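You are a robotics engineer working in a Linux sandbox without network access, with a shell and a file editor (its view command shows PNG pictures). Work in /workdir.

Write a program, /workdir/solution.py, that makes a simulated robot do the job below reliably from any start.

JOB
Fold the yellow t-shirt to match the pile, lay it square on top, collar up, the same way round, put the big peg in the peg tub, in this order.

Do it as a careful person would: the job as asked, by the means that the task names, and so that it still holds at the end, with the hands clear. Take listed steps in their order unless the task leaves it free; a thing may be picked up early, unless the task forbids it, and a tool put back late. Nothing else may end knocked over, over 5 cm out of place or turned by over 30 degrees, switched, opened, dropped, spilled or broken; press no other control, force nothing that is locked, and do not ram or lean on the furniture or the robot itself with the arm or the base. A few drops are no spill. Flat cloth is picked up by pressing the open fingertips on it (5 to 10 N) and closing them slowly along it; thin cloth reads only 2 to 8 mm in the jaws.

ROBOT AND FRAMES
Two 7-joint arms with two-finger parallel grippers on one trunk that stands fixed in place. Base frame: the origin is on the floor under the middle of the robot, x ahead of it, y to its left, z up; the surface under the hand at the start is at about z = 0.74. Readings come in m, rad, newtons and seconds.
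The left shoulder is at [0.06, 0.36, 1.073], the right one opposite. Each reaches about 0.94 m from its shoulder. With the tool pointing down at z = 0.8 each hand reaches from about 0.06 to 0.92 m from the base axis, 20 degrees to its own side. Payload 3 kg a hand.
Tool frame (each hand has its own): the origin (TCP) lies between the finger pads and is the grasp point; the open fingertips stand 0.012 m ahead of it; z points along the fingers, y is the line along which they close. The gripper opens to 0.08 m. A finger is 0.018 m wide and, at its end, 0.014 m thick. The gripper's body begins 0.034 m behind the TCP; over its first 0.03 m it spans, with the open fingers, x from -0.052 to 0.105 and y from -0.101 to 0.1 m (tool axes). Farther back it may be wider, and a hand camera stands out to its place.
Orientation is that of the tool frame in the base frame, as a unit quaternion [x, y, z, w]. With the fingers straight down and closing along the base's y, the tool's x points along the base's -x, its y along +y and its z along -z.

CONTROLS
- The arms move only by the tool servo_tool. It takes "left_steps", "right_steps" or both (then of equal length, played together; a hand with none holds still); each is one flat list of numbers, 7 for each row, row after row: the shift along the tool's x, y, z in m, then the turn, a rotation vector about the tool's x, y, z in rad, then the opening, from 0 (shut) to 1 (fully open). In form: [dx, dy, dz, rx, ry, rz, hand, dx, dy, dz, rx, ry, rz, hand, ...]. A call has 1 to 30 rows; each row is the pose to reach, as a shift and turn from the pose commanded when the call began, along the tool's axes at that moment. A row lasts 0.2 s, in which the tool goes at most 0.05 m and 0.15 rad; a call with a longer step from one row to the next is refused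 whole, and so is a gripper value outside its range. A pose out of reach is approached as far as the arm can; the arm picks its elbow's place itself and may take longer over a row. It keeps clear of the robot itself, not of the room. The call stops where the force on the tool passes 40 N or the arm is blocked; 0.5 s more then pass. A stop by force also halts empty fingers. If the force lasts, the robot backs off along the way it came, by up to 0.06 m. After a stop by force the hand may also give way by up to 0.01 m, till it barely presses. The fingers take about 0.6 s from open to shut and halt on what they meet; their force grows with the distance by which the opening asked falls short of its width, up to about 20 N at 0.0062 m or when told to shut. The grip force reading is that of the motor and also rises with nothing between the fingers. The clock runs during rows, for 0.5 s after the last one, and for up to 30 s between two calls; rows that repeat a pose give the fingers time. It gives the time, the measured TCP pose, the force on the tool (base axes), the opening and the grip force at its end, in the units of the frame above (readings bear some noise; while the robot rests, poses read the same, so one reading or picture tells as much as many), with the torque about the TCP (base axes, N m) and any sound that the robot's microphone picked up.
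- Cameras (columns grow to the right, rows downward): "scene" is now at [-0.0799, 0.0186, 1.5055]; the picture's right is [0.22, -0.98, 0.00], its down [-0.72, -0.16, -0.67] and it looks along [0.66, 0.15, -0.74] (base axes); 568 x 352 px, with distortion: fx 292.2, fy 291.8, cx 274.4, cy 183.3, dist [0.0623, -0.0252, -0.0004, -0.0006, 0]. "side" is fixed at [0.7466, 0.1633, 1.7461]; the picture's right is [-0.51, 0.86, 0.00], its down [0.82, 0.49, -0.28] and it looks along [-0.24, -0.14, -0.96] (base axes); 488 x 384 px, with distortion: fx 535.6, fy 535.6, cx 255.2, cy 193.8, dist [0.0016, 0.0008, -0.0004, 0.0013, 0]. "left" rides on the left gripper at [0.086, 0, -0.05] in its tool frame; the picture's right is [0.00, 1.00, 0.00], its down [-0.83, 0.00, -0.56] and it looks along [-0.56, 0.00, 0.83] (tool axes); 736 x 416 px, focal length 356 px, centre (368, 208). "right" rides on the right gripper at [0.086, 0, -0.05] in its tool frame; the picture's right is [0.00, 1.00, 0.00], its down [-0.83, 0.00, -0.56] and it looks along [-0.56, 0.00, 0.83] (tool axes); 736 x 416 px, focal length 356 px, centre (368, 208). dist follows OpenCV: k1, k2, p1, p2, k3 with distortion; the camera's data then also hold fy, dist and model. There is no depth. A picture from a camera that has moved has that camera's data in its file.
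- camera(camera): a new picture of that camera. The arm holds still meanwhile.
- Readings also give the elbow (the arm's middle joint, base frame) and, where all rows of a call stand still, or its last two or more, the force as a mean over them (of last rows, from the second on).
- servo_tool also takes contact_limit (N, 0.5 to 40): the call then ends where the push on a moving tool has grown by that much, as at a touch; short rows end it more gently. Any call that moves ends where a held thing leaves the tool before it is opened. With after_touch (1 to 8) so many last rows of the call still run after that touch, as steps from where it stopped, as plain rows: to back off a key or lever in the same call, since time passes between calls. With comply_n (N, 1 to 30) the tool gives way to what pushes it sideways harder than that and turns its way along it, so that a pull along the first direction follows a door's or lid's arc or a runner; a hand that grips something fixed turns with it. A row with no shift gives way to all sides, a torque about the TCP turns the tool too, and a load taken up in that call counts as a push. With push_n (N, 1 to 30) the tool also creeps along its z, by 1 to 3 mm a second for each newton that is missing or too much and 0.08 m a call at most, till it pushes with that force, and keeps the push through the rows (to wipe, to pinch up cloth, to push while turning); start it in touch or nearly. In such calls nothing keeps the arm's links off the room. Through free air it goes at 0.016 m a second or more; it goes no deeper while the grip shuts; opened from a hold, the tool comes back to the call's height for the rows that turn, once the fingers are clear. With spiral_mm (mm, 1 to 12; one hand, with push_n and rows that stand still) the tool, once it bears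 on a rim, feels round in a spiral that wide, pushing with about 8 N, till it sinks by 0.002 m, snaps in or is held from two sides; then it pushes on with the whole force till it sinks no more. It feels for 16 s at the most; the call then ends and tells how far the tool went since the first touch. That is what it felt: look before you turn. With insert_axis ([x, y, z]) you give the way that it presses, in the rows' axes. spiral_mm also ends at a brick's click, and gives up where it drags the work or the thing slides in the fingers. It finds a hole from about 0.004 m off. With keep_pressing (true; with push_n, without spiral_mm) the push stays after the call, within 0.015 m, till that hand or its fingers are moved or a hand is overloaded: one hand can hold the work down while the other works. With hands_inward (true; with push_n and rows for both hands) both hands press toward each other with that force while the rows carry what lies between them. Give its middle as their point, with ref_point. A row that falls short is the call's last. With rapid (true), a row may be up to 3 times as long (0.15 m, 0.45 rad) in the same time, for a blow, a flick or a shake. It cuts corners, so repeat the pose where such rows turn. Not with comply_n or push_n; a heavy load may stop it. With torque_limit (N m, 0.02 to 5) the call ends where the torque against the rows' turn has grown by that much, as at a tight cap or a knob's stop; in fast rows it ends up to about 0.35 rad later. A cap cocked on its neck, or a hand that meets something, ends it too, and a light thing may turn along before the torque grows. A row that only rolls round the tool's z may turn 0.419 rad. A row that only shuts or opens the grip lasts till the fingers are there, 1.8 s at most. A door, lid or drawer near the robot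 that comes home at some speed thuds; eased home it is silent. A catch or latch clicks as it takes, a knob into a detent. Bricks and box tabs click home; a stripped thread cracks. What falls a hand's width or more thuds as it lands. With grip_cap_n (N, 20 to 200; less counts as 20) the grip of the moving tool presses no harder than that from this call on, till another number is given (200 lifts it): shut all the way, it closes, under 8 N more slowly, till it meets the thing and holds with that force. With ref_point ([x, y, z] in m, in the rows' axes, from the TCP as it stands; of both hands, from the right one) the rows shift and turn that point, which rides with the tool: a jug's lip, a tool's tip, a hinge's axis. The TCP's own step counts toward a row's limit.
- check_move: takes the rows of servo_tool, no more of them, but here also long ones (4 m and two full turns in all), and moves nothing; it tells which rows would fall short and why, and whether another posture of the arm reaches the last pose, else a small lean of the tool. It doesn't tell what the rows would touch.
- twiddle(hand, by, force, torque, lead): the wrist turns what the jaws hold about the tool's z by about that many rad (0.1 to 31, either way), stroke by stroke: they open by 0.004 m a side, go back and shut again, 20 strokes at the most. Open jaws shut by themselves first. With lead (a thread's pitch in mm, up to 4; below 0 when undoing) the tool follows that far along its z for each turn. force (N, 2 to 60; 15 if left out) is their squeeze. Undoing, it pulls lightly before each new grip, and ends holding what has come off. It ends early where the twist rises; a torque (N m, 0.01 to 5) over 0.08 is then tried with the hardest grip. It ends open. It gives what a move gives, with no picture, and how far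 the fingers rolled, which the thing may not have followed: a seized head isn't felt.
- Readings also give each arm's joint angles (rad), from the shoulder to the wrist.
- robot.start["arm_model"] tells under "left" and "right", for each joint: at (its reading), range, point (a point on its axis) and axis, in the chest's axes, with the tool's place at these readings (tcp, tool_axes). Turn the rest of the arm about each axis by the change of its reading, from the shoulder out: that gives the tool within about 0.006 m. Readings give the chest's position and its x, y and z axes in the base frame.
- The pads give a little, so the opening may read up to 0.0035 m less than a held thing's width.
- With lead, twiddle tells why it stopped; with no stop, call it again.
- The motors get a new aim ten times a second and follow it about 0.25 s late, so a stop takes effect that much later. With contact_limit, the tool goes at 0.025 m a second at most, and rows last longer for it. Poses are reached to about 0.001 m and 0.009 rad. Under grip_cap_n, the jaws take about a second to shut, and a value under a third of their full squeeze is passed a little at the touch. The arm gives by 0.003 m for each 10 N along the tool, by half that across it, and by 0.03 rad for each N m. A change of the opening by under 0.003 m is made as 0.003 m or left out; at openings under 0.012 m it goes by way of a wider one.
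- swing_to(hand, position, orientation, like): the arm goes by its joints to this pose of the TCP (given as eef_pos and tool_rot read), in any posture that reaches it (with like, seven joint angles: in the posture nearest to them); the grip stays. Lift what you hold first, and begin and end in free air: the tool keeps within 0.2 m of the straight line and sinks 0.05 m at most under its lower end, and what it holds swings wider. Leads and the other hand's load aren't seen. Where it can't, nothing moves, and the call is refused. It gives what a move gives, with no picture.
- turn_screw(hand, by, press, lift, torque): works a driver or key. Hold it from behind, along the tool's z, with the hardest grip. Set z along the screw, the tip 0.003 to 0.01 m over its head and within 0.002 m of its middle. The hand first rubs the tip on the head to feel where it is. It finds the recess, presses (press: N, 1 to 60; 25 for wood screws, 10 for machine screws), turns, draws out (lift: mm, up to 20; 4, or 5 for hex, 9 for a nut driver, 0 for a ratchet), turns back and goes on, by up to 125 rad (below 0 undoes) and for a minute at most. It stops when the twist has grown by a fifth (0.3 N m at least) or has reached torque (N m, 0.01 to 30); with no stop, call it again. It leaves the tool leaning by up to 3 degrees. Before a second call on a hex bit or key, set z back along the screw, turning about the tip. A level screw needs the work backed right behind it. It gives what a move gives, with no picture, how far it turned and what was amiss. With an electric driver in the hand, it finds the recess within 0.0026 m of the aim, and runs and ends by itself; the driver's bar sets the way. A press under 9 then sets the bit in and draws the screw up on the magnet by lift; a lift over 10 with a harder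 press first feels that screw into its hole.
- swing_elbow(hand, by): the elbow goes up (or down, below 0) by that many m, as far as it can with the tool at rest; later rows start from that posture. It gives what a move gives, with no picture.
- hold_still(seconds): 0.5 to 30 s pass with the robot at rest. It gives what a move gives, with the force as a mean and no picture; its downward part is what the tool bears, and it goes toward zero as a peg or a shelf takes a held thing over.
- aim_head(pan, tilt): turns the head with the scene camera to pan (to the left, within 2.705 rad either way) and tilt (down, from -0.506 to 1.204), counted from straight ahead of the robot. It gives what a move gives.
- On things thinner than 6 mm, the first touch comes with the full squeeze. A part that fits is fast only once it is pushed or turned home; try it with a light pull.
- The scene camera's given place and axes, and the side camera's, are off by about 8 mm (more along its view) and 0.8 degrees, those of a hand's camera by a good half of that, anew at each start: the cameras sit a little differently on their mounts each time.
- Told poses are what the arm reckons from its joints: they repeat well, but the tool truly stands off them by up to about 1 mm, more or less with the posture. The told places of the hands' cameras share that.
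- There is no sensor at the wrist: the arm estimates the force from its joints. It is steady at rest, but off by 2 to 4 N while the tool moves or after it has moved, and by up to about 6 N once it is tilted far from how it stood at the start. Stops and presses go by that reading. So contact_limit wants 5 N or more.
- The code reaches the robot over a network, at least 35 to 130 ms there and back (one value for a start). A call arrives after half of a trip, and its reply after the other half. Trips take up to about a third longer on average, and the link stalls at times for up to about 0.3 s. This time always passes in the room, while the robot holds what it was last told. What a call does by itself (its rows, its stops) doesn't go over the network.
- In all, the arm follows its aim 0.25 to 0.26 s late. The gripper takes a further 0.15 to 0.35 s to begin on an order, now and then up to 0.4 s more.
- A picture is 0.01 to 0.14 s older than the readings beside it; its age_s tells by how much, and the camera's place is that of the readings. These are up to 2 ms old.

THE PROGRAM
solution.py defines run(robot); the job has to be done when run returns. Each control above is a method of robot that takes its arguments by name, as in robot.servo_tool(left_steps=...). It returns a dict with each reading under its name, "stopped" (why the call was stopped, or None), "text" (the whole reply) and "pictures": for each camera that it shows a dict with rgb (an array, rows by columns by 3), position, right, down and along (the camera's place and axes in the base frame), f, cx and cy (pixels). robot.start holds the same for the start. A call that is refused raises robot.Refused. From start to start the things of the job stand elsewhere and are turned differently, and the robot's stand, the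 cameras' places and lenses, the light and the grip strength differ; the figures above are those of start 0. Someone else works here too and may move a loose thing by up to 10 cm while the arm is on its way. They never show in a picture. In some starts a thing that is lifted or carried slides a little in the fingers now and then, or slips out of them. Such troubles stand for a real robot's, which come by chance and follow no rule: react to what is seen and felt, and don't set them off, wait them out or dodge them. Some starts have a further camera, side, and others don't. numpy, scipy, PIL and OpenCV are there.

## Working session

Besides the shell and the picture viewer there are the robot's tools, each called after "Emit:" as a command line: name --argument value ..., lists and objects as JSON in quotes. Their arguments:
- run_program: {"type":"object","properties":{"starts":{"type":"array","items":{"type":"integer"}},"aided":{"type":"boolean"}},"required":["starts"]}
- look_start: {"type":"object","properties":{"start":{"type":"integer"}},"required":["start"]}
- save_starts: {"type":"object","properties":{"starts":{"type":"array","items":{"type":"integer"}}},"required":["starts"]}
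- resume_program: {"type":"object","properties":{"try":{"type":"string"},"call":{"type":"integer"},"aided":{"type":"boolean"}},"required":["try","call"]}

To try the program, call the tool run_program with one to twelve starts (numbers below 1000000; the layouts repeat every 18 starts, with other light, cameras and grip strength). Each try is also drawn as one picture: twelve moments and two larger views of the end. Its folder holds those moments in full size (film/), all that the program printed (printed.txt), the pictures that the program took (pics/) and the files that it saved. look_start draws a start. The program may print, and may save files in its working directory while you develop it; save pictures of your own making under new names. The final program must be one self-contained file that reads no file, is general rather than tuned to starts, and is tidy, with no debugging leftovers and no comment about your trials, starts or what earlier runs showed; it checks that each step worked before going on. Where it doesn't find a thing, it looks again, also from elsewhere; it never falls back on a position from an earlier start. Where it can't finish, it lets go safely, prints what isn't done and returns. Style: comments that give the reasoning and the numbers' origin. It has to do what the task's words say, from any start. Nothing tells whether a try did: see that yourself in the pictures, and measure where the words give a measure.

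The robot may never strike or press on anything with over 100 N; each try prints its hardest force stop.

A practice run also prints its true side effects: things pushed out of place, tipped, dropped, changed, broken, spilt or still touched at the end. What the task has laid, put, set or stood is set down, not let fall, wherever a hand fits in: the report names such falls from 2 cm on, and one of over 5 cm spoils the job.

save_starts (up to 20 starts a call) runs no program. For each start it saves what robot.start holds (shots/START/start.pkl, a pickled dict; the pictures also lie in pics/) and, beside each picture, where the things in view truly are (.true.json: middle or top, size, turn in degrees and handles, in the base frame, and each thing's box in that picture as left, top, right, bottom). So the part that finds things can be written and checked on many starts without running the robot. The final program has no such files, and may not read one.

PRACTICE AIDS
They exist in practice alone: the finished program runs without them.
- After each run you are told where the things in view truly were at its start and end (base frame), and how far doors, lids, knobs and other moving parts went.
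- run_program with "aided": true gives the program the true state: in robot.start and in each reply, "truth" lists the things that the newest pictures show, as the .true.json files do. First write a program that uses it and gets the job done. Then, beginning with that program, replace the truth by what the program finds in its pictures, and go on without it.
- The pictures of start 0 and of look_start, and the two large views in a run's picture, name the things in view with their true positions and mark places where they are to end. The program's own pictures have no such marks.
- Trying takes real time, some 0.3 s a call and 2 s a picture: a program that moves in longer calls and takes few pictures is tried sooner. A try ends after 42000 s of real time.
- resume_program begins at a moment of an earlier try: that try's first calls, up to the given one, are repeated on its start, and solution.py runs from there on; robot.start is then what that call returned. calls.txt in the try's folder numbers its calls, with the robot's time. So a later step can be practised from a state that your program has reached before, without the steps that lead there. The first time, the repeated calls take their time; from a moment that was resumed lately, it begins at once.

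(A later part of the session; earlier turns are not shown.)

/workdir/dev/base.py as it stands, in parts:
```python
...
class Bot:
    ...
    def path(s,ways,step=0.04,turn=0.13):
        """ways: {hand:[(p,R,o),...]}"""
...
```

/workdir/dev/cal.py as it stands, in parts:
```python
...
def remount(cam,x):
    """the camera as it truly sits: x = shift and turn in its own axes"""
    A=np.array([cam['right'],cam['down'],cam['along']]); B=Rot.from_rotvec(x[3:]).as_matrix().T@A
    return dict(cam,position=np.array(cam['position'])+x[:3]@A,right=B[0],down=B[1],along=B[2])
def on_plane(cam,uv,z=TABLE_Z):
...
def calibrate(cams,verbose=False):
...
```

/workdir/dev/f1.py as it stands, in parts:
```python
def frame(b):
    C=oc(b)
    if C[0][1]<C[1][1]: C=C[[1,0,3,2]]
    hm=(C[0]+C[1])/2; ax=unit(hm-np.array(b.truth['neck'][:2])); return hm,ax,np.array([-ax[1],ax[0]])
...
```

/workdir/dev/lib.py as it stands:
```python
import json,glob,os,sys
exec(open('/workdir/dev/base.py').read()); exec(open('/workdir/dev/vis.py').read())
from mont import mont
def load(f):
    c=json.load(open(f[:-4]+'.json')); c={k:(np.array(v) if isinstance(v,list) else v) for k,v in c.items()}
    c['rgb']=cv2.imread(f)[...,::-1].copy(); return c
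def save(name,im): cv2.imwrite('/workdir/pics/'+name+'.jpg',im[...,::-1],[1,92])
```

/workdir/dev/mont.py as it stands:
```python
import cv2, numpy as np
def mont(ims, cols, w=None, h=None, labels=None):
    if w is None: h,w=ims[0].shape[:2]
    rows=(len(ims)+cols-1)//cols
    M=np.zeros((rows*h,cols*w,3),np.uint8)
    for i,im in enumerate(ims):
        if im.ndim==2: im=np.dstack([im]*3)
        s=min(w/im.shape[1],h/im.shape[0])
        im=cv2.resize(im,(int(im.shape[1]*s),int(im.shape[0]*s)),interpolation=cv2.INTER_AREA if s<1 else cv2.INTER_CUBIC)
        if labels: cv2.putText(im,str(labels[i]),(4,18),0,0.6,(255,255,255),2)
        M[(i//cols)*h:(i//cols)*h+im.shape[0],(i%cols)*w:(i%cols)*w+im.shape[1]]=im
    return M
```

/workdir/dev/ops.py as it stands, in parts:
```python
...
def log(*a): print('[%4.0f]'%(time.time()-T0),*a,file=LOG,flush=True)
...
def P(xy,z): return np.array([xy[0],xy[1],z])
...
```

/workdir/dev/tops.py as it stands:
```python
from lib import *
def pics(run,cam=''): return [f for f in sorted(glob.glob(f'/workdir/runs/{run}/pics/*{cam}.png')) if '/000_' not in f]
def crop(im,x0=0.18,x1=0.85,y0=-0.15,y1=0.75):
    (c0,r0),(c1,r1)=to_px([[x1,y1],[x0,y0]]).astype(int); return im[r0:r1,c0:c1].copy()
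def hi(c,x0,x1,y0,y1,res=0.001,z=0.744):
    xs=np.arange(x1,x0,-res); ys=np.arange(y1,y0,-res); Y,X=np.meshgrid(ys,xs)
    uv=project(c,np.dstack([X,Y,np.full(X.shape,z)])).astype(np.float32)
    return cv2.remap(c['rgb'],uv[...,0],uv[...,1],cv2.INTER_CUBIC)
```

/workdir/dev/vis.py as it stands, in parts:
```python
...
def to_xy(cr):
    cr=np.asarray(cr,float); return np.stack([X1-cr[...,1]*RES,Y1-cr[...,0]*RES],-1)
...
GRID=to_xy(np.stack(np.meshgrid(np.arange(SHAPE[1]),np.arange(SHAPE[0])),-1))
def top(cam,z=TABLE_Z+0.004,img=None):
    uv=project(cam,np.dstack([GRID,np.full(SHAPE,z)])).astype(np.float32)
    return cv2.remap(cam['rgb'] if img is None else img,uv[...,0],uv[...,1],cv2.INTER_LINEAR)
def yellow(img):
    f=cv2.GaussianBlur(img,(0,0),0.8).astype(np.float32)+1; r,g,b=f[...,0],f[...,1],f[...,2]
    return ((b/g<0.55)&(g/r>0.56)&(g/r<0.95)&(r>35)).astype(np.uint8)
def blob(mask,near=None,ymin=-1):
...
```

View /workdir/pics/a.jpg

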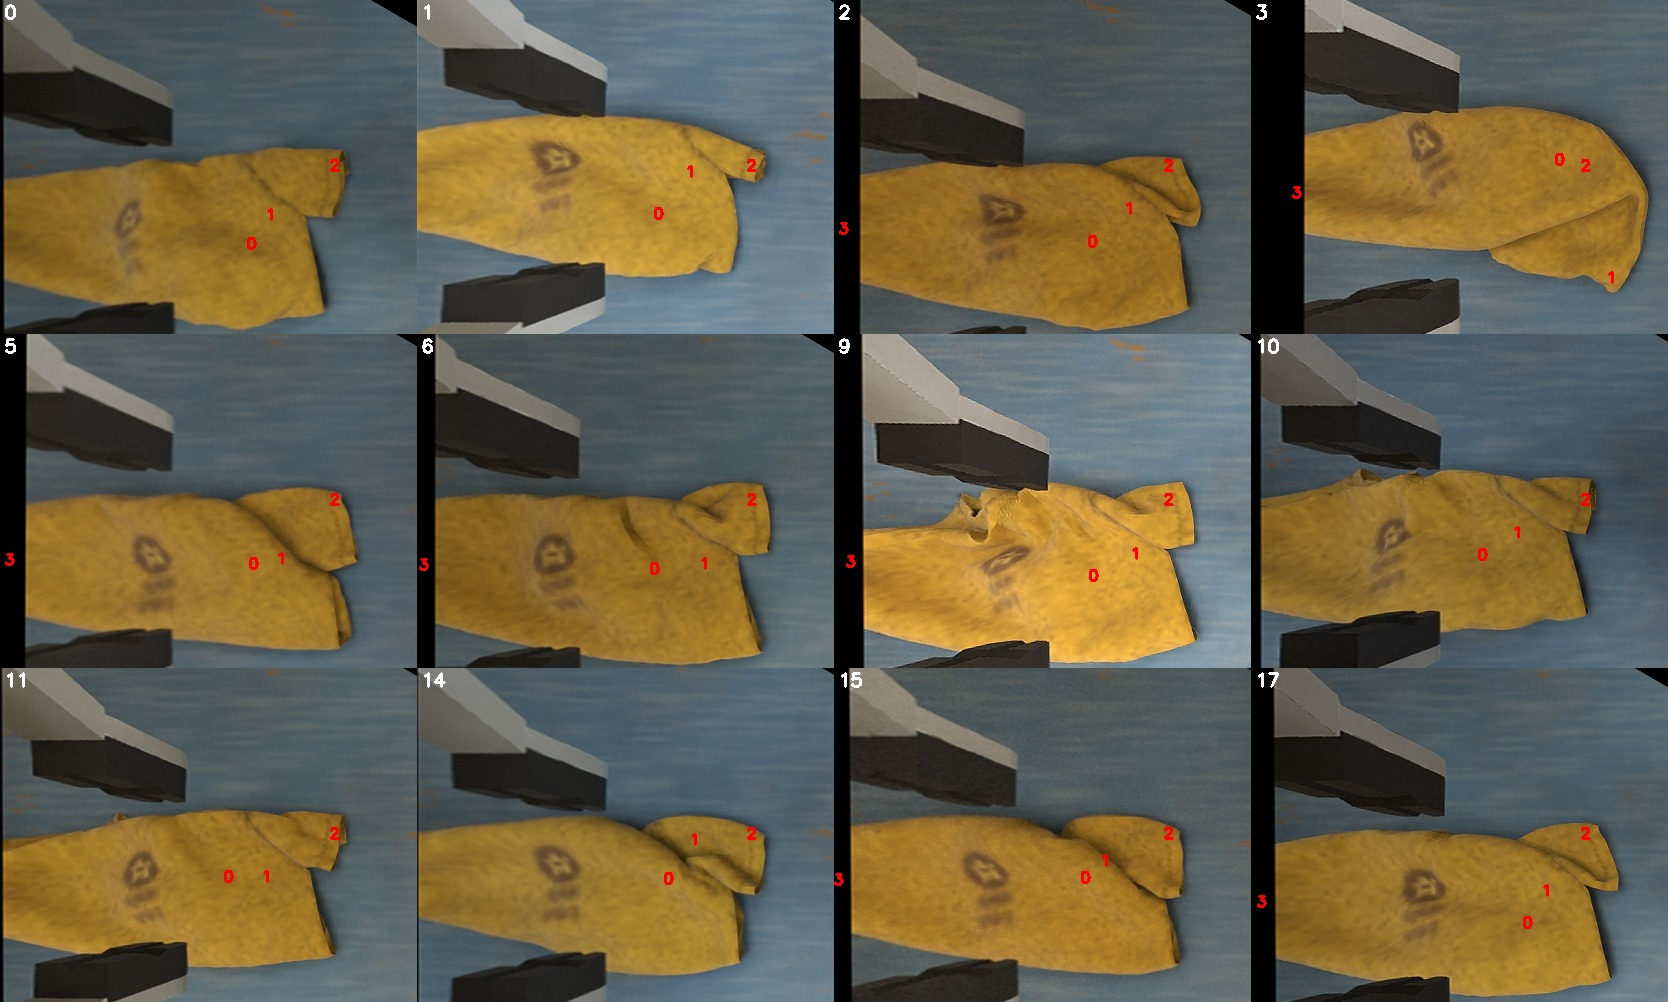

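View /workdir/pics/b.jpg

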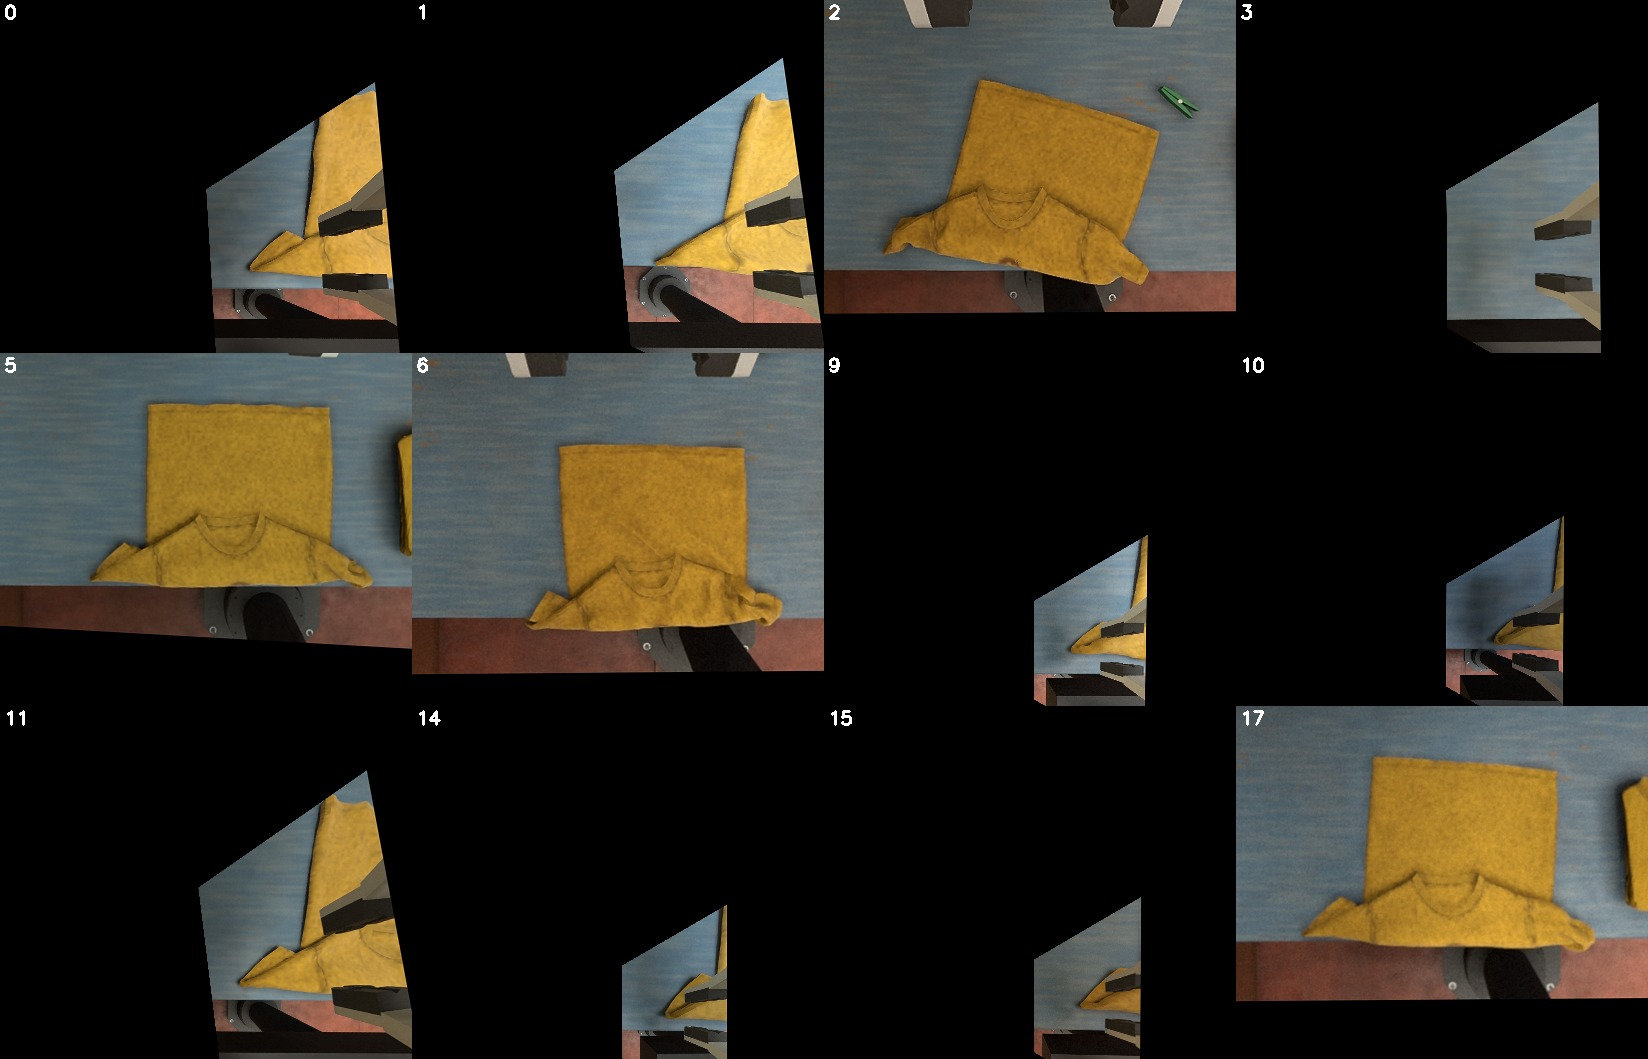

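```bash
cd /workdir/dev; python3 -c "
from tops import *
exec(open('cal.py').read())
ims=[];lab=[]
for st in (10,4,7,12,13,16):
  T=[]
  for f in glob.glob(f'../shots/{st}/pics/*.true.json'):
    j=json.load(open(f)); T+=j['things'] if isinstance(j,dict) else j
  S=[t for t in T if t['name']=='yellow t-shirt'][0]; cx,cy=S['centre'][:2]
  C=[load(f) for f in pics(f'015_start{st}','left')]; c=remount(C[0],calibrate([C[0],C[2],C[3]]))
  im=hi(c,cx-0.15,cx+0.15,cy-0.15,cy+0.15,res=0.0007)
  for k,(x,y,z) in enumerate(S['own_corners']): cv2.circle(im,(int((cy+0.15-y)/0.0007),int((cx+0.15-x)/0.0007)),3,(255,0,0),-1)
  m=blob(yellow(top(c)),[cx,cy]); pts=GRID[m>0]; cen=pts.mean(0)
  ct=to_xy(max(cv2.findContours(m,0,1)[0],key=len)[:,0]); d=np.linalg.norm(ct-cen,axis=1)
  pk=[i for i in range(len(d)) if d[i]==np.take(d,range(i-15,i+16),mode='wrap').max()]
  print(st,[(np.round(ct[i]-cen,3).tolist(),round(d[i],3)) for i in sorted(pk,key=lambda i:-d[i])[:3]],np.round(np.array(S['own_corners'][3][:2])-cen,3))
  ims.append(im); lab.append(st)
save('a',mont(ims,3,labels=lab))
"
```

```text
10 [([-0.055, 0.105], np.float64(0.119)), ([0.111, 0.033], np.float64(0.115)), ([-0.005, 0.109], np.float64(0.109))] [-0.047  0.104]
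4 [([-0.045, 0.113], np.float64(0.121)), ([0.113, 0.023], np.float64(0.115)), ([-0.053, -0.097], np.float64(0.111))] [-0.032  0.114]
7 [([-0.03, 0.118], np.float64(0.122)), ([0.114, 0.01], np.float64(0.114)), ([0.072, -0.086], np.float64(0.112))] [-0.022  0.116]
12 [([-0.044, 0.113], np.float64(0.121)), ([0.112, 0.025], np.float64(0.114)), ([-0.054, -0.097], np.float64(0.111))] [-0.033  0.114]
13 [([-0.077, 0.091], np.float64(0.119)), ([0.099, 0.057], np.float64(0.115)), ([-0.021, -0.105], np.float64(0.107))] [-0.068  0.094]
16 [([-0.059, 0.106], np.float64(0.121)), ([0.111, 0.034], np.float64(0.116)), ([-0.041, -0.102], np.float64(0.11))] [-0.047  0.108]
```

View /workdir/pics/a.jpg

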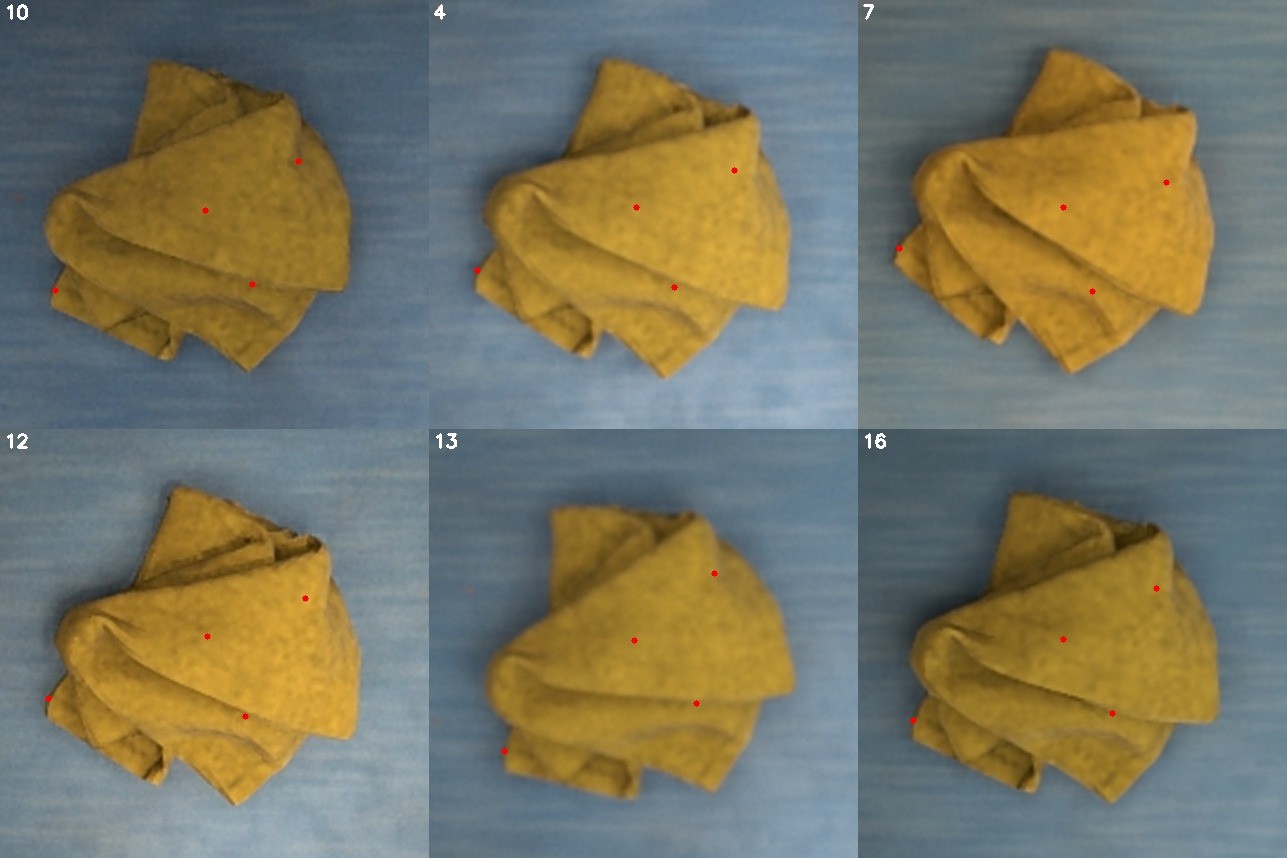

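```bash
mkdir -p /workdir/src; cd /workdir/src; cat > p1.py <<'EOF'
"""Fold the yellow t-shirt, lay it on the pile, then put the big peg in the tub.

The shirt is spread by its sleeves and then by its hem, till it lies face down with the
collar toward the robot. Both sides are folded in. Lifted by the shoulders, it is laid on
the pile in an S, hem first, which makes the last fold and brings the chest to the top.
Every step is planned on a fresh picture from above and checked on the next one.
Lengths are in m and angles in rad, in the base frame.
"""
import cv2
import numpy as np
from scipy.optimize import least_squares
from scipy.spatial.transform import Rotation

HANDS = ("left", "right")
SIDE = {"left": 1, "right": -1}
SHOULDER = {"left": np.array([0.06, 0.36]), "right": np.array([0.06, -0.36])}
AHEAD, LEFT = np.array([1.0, 0.0]), np.array([0.0, 1.0])
TABLE_Z = 0.74
FINGERTIP = 0.012       # the fingertips stand this far ahead of the TCP
WIDE = 0.08             # the gripper's full opening

# Sizes of the things, as measured in pictures from above.
BODY_WIDTH = 0.32       # the flat shirt, from side seam to side seam
SHIRT_LENGTH = 0.435    # from the hem to the tips of the collar
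SLEEVE_SPAN = 0.45      # between pinches at the sleeves' ends: spread, but not stretched
TUB_RADIUS, TUB_RIM, TUB_FLOOR = 0.06, TABLE_Z + 0.05, TABLE_Z + 0.004
PEG_HEIGHT = 0.016


class Setback(Exception):
    """A step did not work. The caller lets go, looks again and tries anew."""


def unit(v):
    return np.asarray(v, float) / np.linalg.norm(v)


def heading(angle):
    return np.array([np.cos(angle), np.sin(angle)])


def bearing(v):
    return float(np.arctan2(v[1], v[0]))


def across(v):
    """The direction a quarter turn to the left of v."""
    return np.array([-v[1], v[0]])


def at(xy, z):
    return np.array([xy[0], xy[1], z], float)


# ---------------------------------------------------------------- pictures as maps

# Pictures are redrawn as maps of a level plane, 2 mm a cell, with x up and y to the left.
MAP_CORNER, CELL, MAP_SHAPE = np.array([1.15, 0.95]), 0.002, (500, 850)


def cell_to_xy(column_row):
    return MAP_CORNER - np.asarray(column_row, float)[..., ::-1] * CELL


GRID = cell_to_xy(np.dstack(np.meshgrid(np.arange(MAP_SHAPE[1]), np.arange(MAP_SHAPE[0]))))


def to_pixel(camera, xy, z):
    d = np.concatenate([xy, np.full(xy.shape[:-1] + (1,), z)], -1) - camera["position"]
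    depth = np.maximum(d @ camera["along"], 1e-3)
    return np.stack([camera["cx"] + camera["f"] * (d @ camera["right"]) / depth,
                     camera["cy"] + camera["f"] * (d @ camera["down"]) / depth], -1)


def to_plane(camera, pixel, z):
    ray = ((pixel[..., :1] - camera["cx"]) / camera["f"] * camera["right"]
           + (pixel[..., 1:] - camera["cy"]) / camera["f"] * camera["down"] + camera["along"])
    return (camera["position"] + ray * (z - camera["position"][2]) / ray[..., 2:])[..., :2]


def as_map(camera, z):
    """The picture as a map, true for what lies at height z. Unseen cells read 1."""
    pixel = to_pixel(camera, GRID, z).astype(np.float32)
    return cv2.remap(camera["rgb"].astype(np.float32), pixel[..., 0], pixel[..., 1], cv2.INTER_LINEAR) + 1


def channels(image, blur=0.8):
    return cv2.split(cv2.GaussianBlur(image, (0, 0), blur))


# Colours are told by the ratios of their channels, which neither shade nor exposure changes.
def is_yellow(image):
    r, g, b = channels(image)       # blue/green is 0.3 on the shirts and 1.2 on the table
    return (b < 0.58 * g) & (g > 0.56 * r) & (g < 0.97 * r) & (r > 35)


def is_green(image):
    r, g, b = channels(image, 0.6)
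    return (g > 1.3 * r) & (g > 1.1 * b) & (g > 30)


def is_red(image):
    r, g, b = channels(image)
    return (g < 0.55 * r) & (b < 0.6 * r) & (b > 0.55 * g) & (r > 35)


def is_table(image):
    r, g, b = channels(image, 2)
    return (b > 0.88 * r) & (r + g + b > 100)


def disc(radius):
    n = 2 * int(round(radius / CELL)) + 1
    return cv2.getStructuringElement(cv2.MORPH_ELLIPSE, (n, n))


def morph(mask, how, radius):
    return cv2.morphologyEx(mask.astype(np.uint8), how, disc(radius)) > 0


def area(mask):
    return np.count_nonzero(mask) * CELL ** 2


def patches(mask, least):
    """The connected parts of a mask with their holes filled, the largest first."""
    contours = cv2.findContours(mask.astype(np.uint8), cv2.RETR_EXTERNAL, cv2.CHAIN_APPROX_NONE)[0]
    large = [c for c in contours if cv2.contourArea(c) * CELL ** 2 > least]
    return [cv2.drawContours(np.zeros(MAP_SHAPE, np.uint8), [c], 0, 1, -1) > 0
            for c in sorted(large, key=cv2.contourArea, reverse=True)]


def outline(mask):
    contours = cv2.findContours(mask.astype(np.uint8), cv2.RETR_EXTERNAL, cv2.CHAIN_APPROX_NONE)[0]
    return cell_to_xy(max(contours, key=len)[:, 0])


# ---------------------------------------------------------------- the hand cameras' mounts

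def remounted(camera, error):
    """The camera, shifted by error[:3] and turned by error[3:] in its own axes."""
    axes = np.array([camera["right"], camera["down"], camera["along"]], float)
    right, down, along = Rotation.from_rotvec(error[3:]).as_matrix().T @ axes
    return dict(camera, position=np.asarray(camera["position"]) + error[:3] @ axes,
                right=right, down=down, along=along)


def table_grain(camera):
    """The fine pattern of the bare table, and where the table is bare."""
    image = as_map(camera, TABLE_Z)
    light = np.log(image[..., 0] + 0.5 * image[..., 1] + 4)
    grain = cv2.GaussianBlur(light, (0, 0), 0.9) - cv2.GaussianBlur(light, (0, 0), 4)
    bare = morph(is_table(image), cv2.MORPH_CLOSE, 0.012) & (np.abs(grain) < 0.28)
    bare = morph(bare, cv2.MORPH_ERODE, 0.012)
    return grain * bare, bare


def match_grain(first, second, half=20, search=14):
    """Rows of: a place in the first map, the same in the second, how sharply x and y are fixed."""
    found, reach = [], half + search
    for row in range(reach, MAP_SHAPE[0] - reach, half):
        for column in range(reach, MAP_SHAPE[1] - reach, half):
            tile = np.s_[row - half:row + half + 1, column - half:column + half + 1]
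            if min(first[1][tile].mean(), second[1][tile].mean()) < 0.9:
                continue
            around = second[0][row - reach:row + reach + 1, column - reach:column + reach + 1]
            fit = cv2.matchTemplate(around, first[0][tile], cv2.TM_CCOEFF_NORMED)
            i, j = np.unravel_index(fit.argmax(), fit.shape)
            if fit[i, j] < 0.6 or min(i, j) < 1 or max(i, j) >= 2 * search:
                continue
            before, after = np.array([fit[i, j - 1], fit[i - 1, j]]), np.array([fit[i, j + 1], fit[i + 1, j]])
            sharp = 2 * fit[i, j] - before - after + 1e-6
            shift = (after - before) / (2 * sharp) + [j - search, i - search]
            found.append(np.r_[cell_to_xy([column, row]), cell_to_xy(shift + [column, row]), np.sqrt(sharp[::-1])])
    return np.array(found).reshape(-1, 6)


def mount_error(cameras):
    """How a hand's camera sits on its mount: the error that makes its views of the table agree.

    Left alone it misplaces things by up to 1 cm, too much for pinching a cloth's edge.
    """
    grains, pairs = [table_grain(c) for c in cameras], []
    for i in range(len(cameras)):
        for j in range(i):
            m = match_grain(grains[i], grains[j])
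            pairs.append((i, j, to_pixel(cameras[i], m[:, :2], TABLE_Z),
                          to_pixel(cameras[j], m[:, 2:4], TABLE_Z), m[:, 4:]))

    def misfit(error):
        seen = [remounted(c, error) for c in cameras]
        gaps = [((to_plane(seen[i], a, TABLE_Z) - to_plane(seen[j], b, TABLE_Z)) * weight / 0.0004).ravel()
                for i, j, a, b, weight in pairs]
        # The stated errors of the mount (5 mm, 0.008 rad) hold the answer where matches are few.
        return np.concatenate(gaps + [error[:3] / 0.005, error[3:] / 0.008])

    return least_squares(misfit, np.zeros(6), loss="soft_l1", x_scale=0.005).x


# ---------------------------------------------------------------- shapes

class Frame:
    """Axes on the table: u along a thing, v to the left of that."""

    def __init__(self, origin, along):
        self.origin, self.along = np.asarray(origin, float), unit(along)
        self.left = across(self.along)

    def local(self, xy):
        return (xy - self.origin) @ self.along, (xy - self.origin) @ self.left

    def place(self, u, v):
        return self.origin + u * self.along + v * self.left


def fit_box(mask):
    """The tightest rectangle round a mask: its frame (along its longer side, pointing ahead), length, width."""
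    centre, size, degrees = cv2.minAreaRect(outline(mask).astype(np.float32))
    along = heading(np.radians(degrees) + (0 if size[0] >= size[1] else np.pi / 2))
    return Frame(centre, along if along[0] >= 0 else -along), max(size), min(size)


def find_print(image, cloth):
    """The chest print within a cloth: darker than the cloth round it and, unlike shade, less yellow."""
    r, g, b = channels(image)
    inside = morph(cloth, cv2.MORPH_ERODE, 0.012)
    if not inside.any():
        return inside
    around = cv2.morphologyEx(g, cv2.MORPH_CLOSE, disc(0.016))
    dark = inside & (g < 0.72 * around) & (b / g > 1.2 * np.median((b / g)[inside]) + 0.03)
    return morph(dark, cv2.MORPH_OPEN, 0.002)


def find_hem(mask):
    """The hem, if the cloth ends somewhere in a square U as wide as the body.

    Gives a frame in the middle of the hem that points away from the collar, and the width.
    """
    edge, best = outline(mask), (0.0045, None)      # a hem's outline keeps within 3 mm of the U
    for angle in np.radians(np.arange(360)):
        u, v = edge @ heading(angle), edge @ across(heading(angle))
        end = np.percentile(u, 96)
        lower = u > end - 0.18
        flanks = v[lower & (u < end - 0.03)]
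        if len(flanks) < 40:
            continue
        right, left = np.percentile(flanks, [25, 75])
        miss = np.minimum(np.abs(u - end), np.minimum(np.abs(v - right), np.abs(v - left)))
        score = np.minimum(miss[lower], 0.03).mean()
        if 0.85 < (left - right) / BODY_WIDTH < 1.1 and score < best[0]:
            middle = end * heading(angle) + (left + right) / 2 * across(heading(angle))
            best = (score, (Frame(middle, heading(angle)), left - right))
    note("hem score %.4f" % best[0]) #DEV
    return best[1]


def side_edge(mask, frame, u, side):
    """The v of the cloth's left (side 1) or right (side -1) edge at u."""
    us, vs = frame.local(GRID[mask])
    near = np.abs(us - u) < 0.006
    if not near.any():
        raise Setback("the shirt is shorter than it should be")
    return side * (side * vs[near]).max()


def collar_edge(mask, frame, v):
    """The u of the cloth's edge at the collar end, at v."""
    us, vs = frame.local(GRID[mask])
    near = np.abs(vs - v) < 0.002
    return us[near].min() if near.any() else np.nan


def find_collar(mask, frame):
    """The u of the collar's tips, the v of its middle, and how far its outline is from a flat one's."""
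    vs = np.arange(-0.13, 0.13, 0.003)
    seen = np.array([collar_edge(mask, frame, v) for v in vs])
    fits = []
    for middle in np.arange(-0.045, 0.045, 0.002):
        d = np.abs(vs - middle)
        # Tips 0.055 m from the middle, the nape 0.018 m deep, the shoulders sloping by 1 in 2.
        shape = np.where(d < 0.055, 0.018 * (1 - (d / 0.055) ** 2), 0.5 * (d - 0.055))
        gap = (seen - shape)[(d < 0.075) & np.isfinite(seen)]
        if len(gap) > 35:
            fits.append((np.abs(gap - np.median(gap)).mean(), np.median(gap), middle))
    if not fits:
        raise Setback("the collar is not in sight")
    misfit, tips, middle = min(fits)
    return tips, middle, misfit


def farthest_corner(mask, toward=np.zeros(2), outward=1.0):
    """The corner that scores most by its distance from the middle and along `toward`; and the way in from it."""
    edge, cloth = outline(mask), GRID[mask]
    off = edge - cloth.mean(0)
    tip = edge[np.argmax(outward * np.linalg.norm(off, axis=1) + off @ toward)]
    return tip, unit(cloth[np.linalg.norm(cloth - tip, axis=1) < 0.06].mean(0) - tip)


def spot_within(mask, wish, depth):
    """The place nearest to `wish` that is at least `depth` inside the cloth."""
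    inner = GRID[morph(mask, cv2.MORPH_ERODE, depth)]
    return inner[np.argmin(np.linalg.norm(inner - wish, axis=1))]
EOF
cat > ../dev/lib2.py <<'EOF'
import json,glob,os,sys,pickle,time
sys.path.insert(0,'/workdir/dev')
from mont import mont
def note(*a): print('   ',*a)
for _p in ('p1','p2','p3'):
    if os.path.exists(f'/workdir/src/{_p}.py'): exec(open(f'/workdir/src/{_p}.py').read())
def load(f):
    c=json.load(open(f[:-4]+'.json')); c={k:(np.array(v) if isinstance(v,list) else v) for k,v in c.items()}
    c['rgb']=cv2.imread(f)[...,::-1].copy(); return c
def save(name,im): cv2.imwrite('/workdir/pics/'+name+'.jpg',np.clip(im,0,255).astype(np.uint8)[...,::-1],[1,90])
def pics(run,cam=''): return [f for f in sorted(glob.glob(f'/workdir/runs/{run}/pics/*{cam}.png')) if '/000_' not in f]
def px(xy): return tuple(((MAP_CORNER-np.asarray(xy)[:2])/CELL)[::-1].round().astype(int).tolist())
def crop(im,x0=0.18,x1=0.85,y0=-0.15,y1=0.75):
    (c0,r0),(c1,r1)=px([x1,y1]),px([x0,y0]); return np.clip(im[max(r0,0):r1,max(c0,0):c1],0,255).astype(np.uint8)
def hi(c,x0,x1,y0,y1,res=0.001,z=0.744):
    xs=np.arange(x1,x0,-res); ys=np.arange(y1,y0,-res); Y,X=np.meshgrid(ys,xs)
    uv=to_pixel(c,np.dstack([X,Y]),z).astype(np.float32)
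    return cv2.remap(c['rgb'],uv[...,0],uv[...,1],cv2.INTER_CUBIC)
def things(st):
    T={}
    for f in glob.glob(f'/workdir/shots/{st%18}/pics/*.true.json'):
        j=json.load(open(f)); j=j['things'] if isinstance(j,dict) else j
        for t in j:
            c=t.get('centre') or t.get('top')
            if (t['name'] not in T or c[2]>T[t['name']]['c'][2]): T[t['name']]=dict(t,c=np.array(c))
    return T
EOF
cd ../dev; python3 -c "
from lib2 import *
import re
# hem / collar / print on the flat and sleeve-laid views
for st in (0,1,2,5,6,9,10,11,14,15,17):
  for k,f in enumerate(pics(f'007_start{st}','left')[:3]):
    c=load(f)
    if c['position'][2]<1.1: continue
    im=as_map(c,0.744); P=[m for m in patches(morph(is_yellow(im)&(GRID[...,1]>-0.04),cv2.MORPH_OPEN,0.004),0.03)]
    if not P: continue
    t=time.time(); h=find_hem(P[0]); 
    print(st,k,h and (h[0].origin.round(3),round(np.degrees(bearing(h[0].along))),round(h[1],3),np.round(find_collar(P[0],h[0]),4)),'print %.5f'%area(find_print(im,P[0])),'area %.3f'%area(P[0]),round(time.time()-t,2))
ims=[]
for st in (0,1,2,3,5,6,9,10,11,14,15,17):
  c=load(pics(f'007_start{st}','right')[0]); im=as_map(c,0.75); m=patches(morph(is_yellow(im),cv2.MORPH_OPEN,0.004),0.02)
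  m=min(m,key=lambda m:-GRID[m][:,1].max()); y=GRID[m][:,1].min(); x=GRID[m][:,0].mean()
  tab=m&~morph(m,cv2.MORPH_OPEN,0.05)&(GRID[...,1]<y+0.12); pr=find_print(im,m); im[pr]=(0,0,255); im[tab]=(255,0,0); im[m&~morph(m,cv2.MORPH_ERODE,0.002)]=255
  print(st,[round(area(t)*1e4,1) for t in patches(morph(tab,cv2.MORPH_OPEN,0.002),0.0001)],area(pr))
  ims.append(cv2.resize(crop(im,x-0.15,x+0.15,y-0.03,y+0.35),(380,300)))
save('a',mont(ims,4))
" | grep -v "hem score 0.0045"
```

```text
    hem score 0.0039
2 0 (array([0.58, 0.07]), -15, np.float64(0.281), array([-0.3045, -0.005 ,  0.0034])) print 0.00000 area 0.091 0.14
    hem score 0.0010
2 2 (array([0.78 , 0.118]), 0, np.float64(0.312), array([-0.4142, -0.023 ,  0.0128])) print 0.00000 area 0.124 0.15
    hem score 0.0015
5 0 (array([0.661, 0.145]), -1, np.float64(0.313), array([-0.3151, -0.031 ,  0.0036])) print 0.00000 area 0.102 0.14
    hem score 0.0013
5 2 (array([0.825, 0.182]), 2, np.float64(0.311), array([-0.4118, -0.043 ,  0.0166])) print 0.00000 area 0.120 0.15
    hem score 0.0020
6 0 (array([0.592, 0.231]), -1, np.float64(0.314), array([-0.3194, -0.033 ,  0.004 ])) print 0.00000 area 0.102 0.13
    hem score 0.0022
6 2 (array([0.775, 0.283]), 2, np.float64(0.319), array([-0.4271,  0.007 ,  0.0082])) print 0.00000 area 0.137 0.16
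    hem score 0.0018
9 2 (array([0.699, 0.227]), 2, np.float64(0.315), array([-0.4147,  0.031 ,  0.0067])) print 0.00000 area 0.134 0.15
    hem score 0.0037
10 2 (array([0.727, 0.227]), -1, np.float64(0.318), array([-0.4387, -0.001 ,  0.0036])) print 0.00000 area 0.140 0.16
    hem score 0.0006
14 2 (array([0.678, 0.238]), 0, np.float64(0.32), array([-0.439 , -0.003 ,  0.0038])) print 0.00000 area 0.143 0.16
    hem score 0.0012
15 2 (array([0.71 , 0.203]), 0, np.float64(0.322), array([-0.4376,  0.001 ,  0.0033])) print 0.00000 area 0.144 0.16
    hem score 0.0013
17 0 (array([0.653, 0.194]), -4, np.float64(0.316), array([-0.3224, -0.021 ,  0.004 ])) print 0.00000 area 0.108 0.14
    hem score 0.0013
17 2 (array([0.828, 0.235]), 0, np.float64(0.318), array([-0.4209, -0.043 ,  0.0131])) print 0.00000 area 0.133 0.16
0 [np.float64(34.5), np.float64(6.3)] 0.0
1 [np.float64(17.5), np.float64(5.5)] 0.0007199999999999999
2 [np.float64(19.0), np.float64(4.2)] 0.000392
3 [np.float64(5.7)] 0.000352
5 [np.float64(8.1), np.float64(3.4)] 0.000308
6 [np.float64(42.6), np.float64(7.6)] 0.0006479999999999999
9 [np.float64(30.7), np.float64(6.0)] 0.00026
10 [np.float64(26.0), np.float64(8.0)] 0.000388
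11 [np.float64(29.0), np.float64(9.2)] 0.000412
14 [np.float64(15.5), np.float64(2.6)] 0.000664
15 [np.float64(7.0), np.float64(1.5)] 0.0005639999999999999
17 [np.float64(26.1), np.float64(6.4)] 0.000808
```

View /workdir/pics/a.jpg

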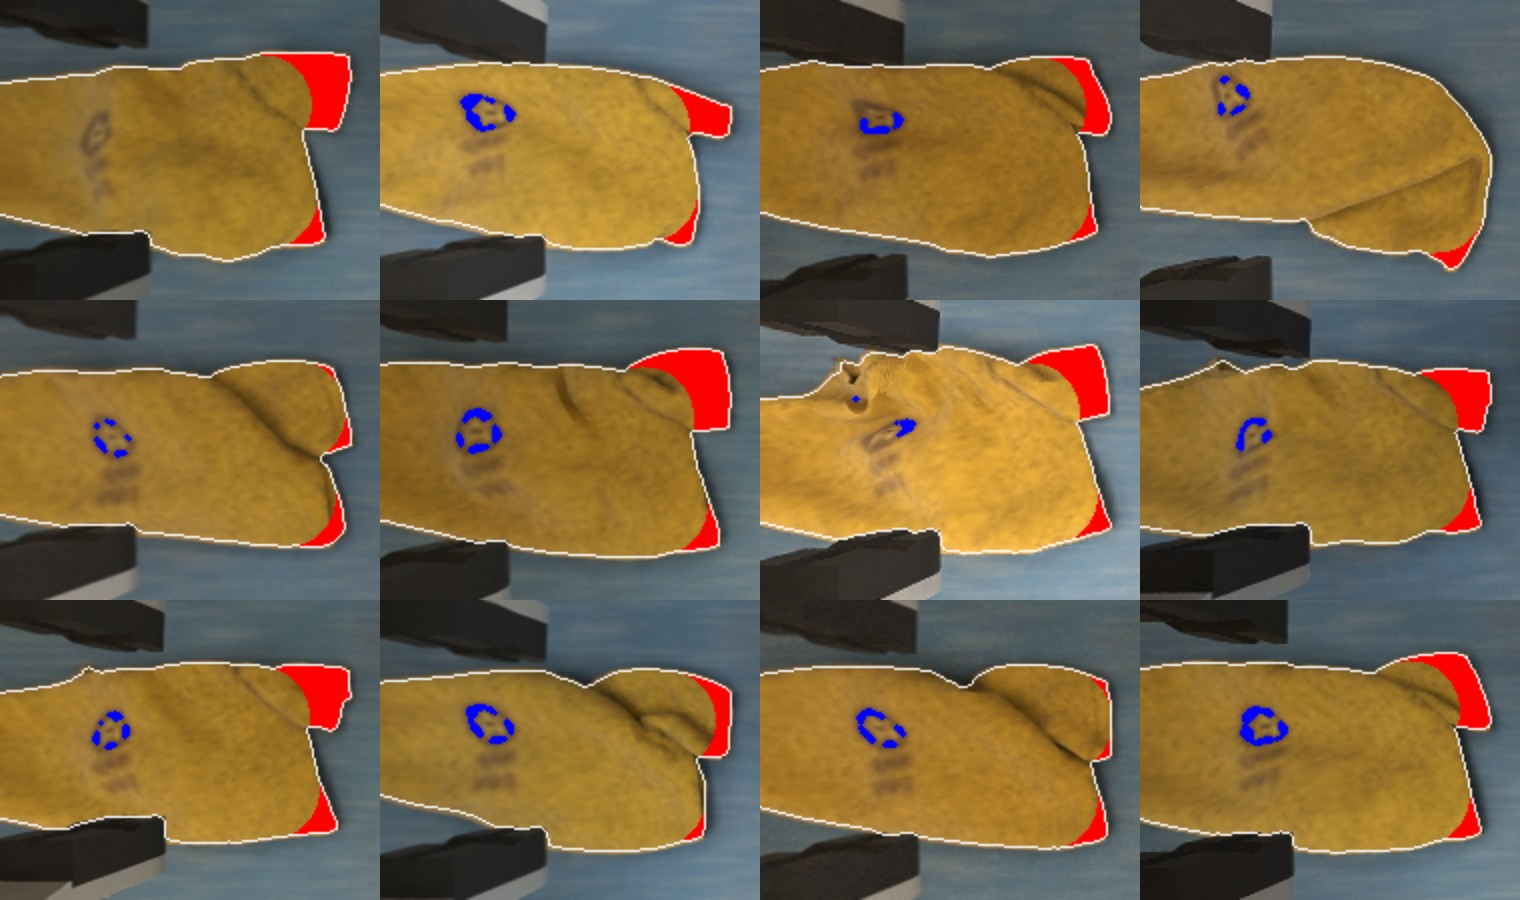

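```bash
cd /workdir/dev; python3 -c "
from lib2 import *
ims=[];lab=[]
for st in (2,5,6,9,10,14,15,17):
  c=load(pics(f'007_start{st}','left')[2]); y=c['position'][1]; x=c['position'][0]
  ims.append(hi(c,x-0.25,x+0.36,y-0.3,y+0.3,res=0.0014)); lab.append(st)
save('a',mont(ims,4,labels=lab))
for st in (0,1,2,3,5,6,9,10,11,14,15,17):
  c=load(pics(f'007_start{st}','right')[0]); im=as_map(c,0.75); m=patches(morph(is_yellow(im),cv2.MORPH_OPEN,0.004),0.02)
  m=min(m,key=lambda m:-GRID[m][:,1].max()); y=GRID[m][:,1].min(); tail=m&(GRID[...,1]<y+0.1); x=GRID[tail][:,0].mean()
  print(st,[[round(1e4*area(tail&~morph(m,cv2.MORPH_OPEN,r)&(s*(GRID[...,0]-x)>0))) for s in (1,-1)] for r in (0.045,0.055,0.065)])
"; grep -h -E "hem up|laid|flat" ../runs/007_start{2,5,9,17}/log.txt | grep -v sleeves | cut -c1-170
```

```text
0 [[28, 6], [42, 9], [46, 11]]
1 [[16, 5], [20, 7], [21, 9]]
2 [[13, 3], [25, 5], [34, 7]]
3 [[0, 5], [0, 8], [1, 10]]
5 [[5, 7], [13, 16], [23, 21]]
6 [[26, 7], [46, 10], [49, 15]]
9 [[28, 5], [34, 8], [36, 9]]
10 [[26, 7], [28, 12], [30, 13]]
11 [[27, 8], [31, 12], [33, 13]]
14 [[7, 3], [20, 5], [27, 9]]
15 [[3, 5], [7, 11], [14, 16]]
17 [[17, 6], [34, 7], [39, 10]]
[ 384] laid t=19.2 l [0.515 0.472 0.859] F[ 1. -0.  1.] o3.0 g25 | r [0.516 0.012 0.95 ] F[ 2. -2.  2.] o44.1 g0 | 
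[ 863] laid t=34.5 l [0.336 0.347 0.765] F[-1. -5.  1.] o3.0 g25 | r [ 0.337 -0.106  0.767] F[2. 6. 2.] o6.0 g8 | 
[1163] hem up t=55.6 l [0.397 0.259 1.188] F[0. 0. 0.] o2.7 g25 | r [ 0.396 -0.021  1.187] F[ 0. -2. -0.] o3.9 g20 | 
[1275] laid t=60.2 l [0.766 0.262 0.768] F[-0.  0.  0.] o2.7 g25 | r [ 0.765 -0.022  0.77 ] F[ 1. -1.  1.] o3.9 g19 | 
[1337]    T flat [[0.785, 0.277, 0.742], [0.792, -0.039, 0.748], [0.459, -0.103, 0.746], [0.468, 0.264, 0.741]] [0.374, 0.13, 0.742] 0.92 0.766 
[ 428] laid t=20.9 l [0.556 0.571 0.86 ] F[0. 0. 1.] o3.0 g26 | r [0.558 0.113 0.95 ] F[ 0. -1.  0.] o43.8 g0 | 
[ 759] laid t=33.6 l [0.377 0.418 0.765] F[-1. -1.  0.] o3.0 g26 | r [ 0.374 -0.033  0.766] F[ 1.  0. -1.] o3.6 g26 | 
[1098] hem up t=55.6 l [0.435 0.326 1.187] F[-1.  0. -0.] o3.6 g26 | r [0.437 0.059 1.186] F[-0.  1. -3.] o4.8 g7 | 
[1201] laid t=59.9 l [0.805 0.328 0.765] F[-1.  1. -2.] o3.6 g26 | r [0.806 0.056 0.769] F[-0. -0. -1.] o4.8 g6 | 
[1259]    T flat [[0.819, 0.345, 0.742], [0.827, 0.042, 0.742], [0.528, -0.013, 0.741], [0.537, 0.368, 0.748]] [0.41, 0.175, 0.742] 0.93 0.77 
[ 417] laid t=20.6 l [0.423 0.543 0.86 ] F[ 2. -1. -1.] o3.0 g29 | r [0.423 0.082 0.95 ] F[ 0. -0. -1.] o43.9 g0 | 
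[ 980] laid t=38.4 l [0.245 0.45  0.763] F[ 1. -6. -1.] o3.0 g29 | r [ 0.246 -0.001  0.766] F[0. 3. 0.] o4.9 g29 | 
[1207] hem up t=49.8 l [0.302 0.36  1.188] F[ 3. -1. -2.] o2.7 g29 | r [0.303 0.087 1.186] F[-1.  0. -1.] o3.1 g28 | 
[1345] laid t=54.7 l [0.675 0.364 0.769] F[ 1. -2. -1.] o2.7 g29 | r [0.677 0.086 0.77 ] F[-1.  1. -1.] o3.1 g29 | 
[1411]    T flat [[0.696, 0.382, 0.742], [0.702, 0.067, 0.748], [0.379, 0.01, 0.743], [0.38, 0.377, 0.741]] [0.297, 0.229, 0.743] 0.91 0.765 
[ 264] laid t=14.1 l [0.547 0.59  0.859] F[-1. -0. -0.] o3.0 g27 | r [0.548 0.13  0.951] F[-0. -2. -0.] o43.9 g0 | 
[ 551] laid t=24.3 l [0.369 0.461 0.764] F[ 1.  0. -0.] o3.0 g26 | r [0.366 0.011 0.767] F[-0.  0.  0.] o3.5 g26 | 
[ 862] hem up t=43.0 l [0.429 0.372 1.189] F[ 0. -0. -1.] o3.5 g26 | r [0.427 0.096 1.188] F[ 1. -1. -1.] o2.5 g26 | 
[ 955] laid t=47.1 l [0.798 0.374 0.768] F[ 1. -1. -2.] o3.5 g26 | r [0.799 0.097 0.769] F[ 2. -3.  0.] o2.5 g26 | 
[ 994]    T flat [[0.819, 0.393, 0.742], [0.823, 0.084, 0.752], [0.518, 0.02, 0.741], [0.514, 0.386, 0.747]] [0.405, 0.228, 0.742] 0.94 0.769 
```

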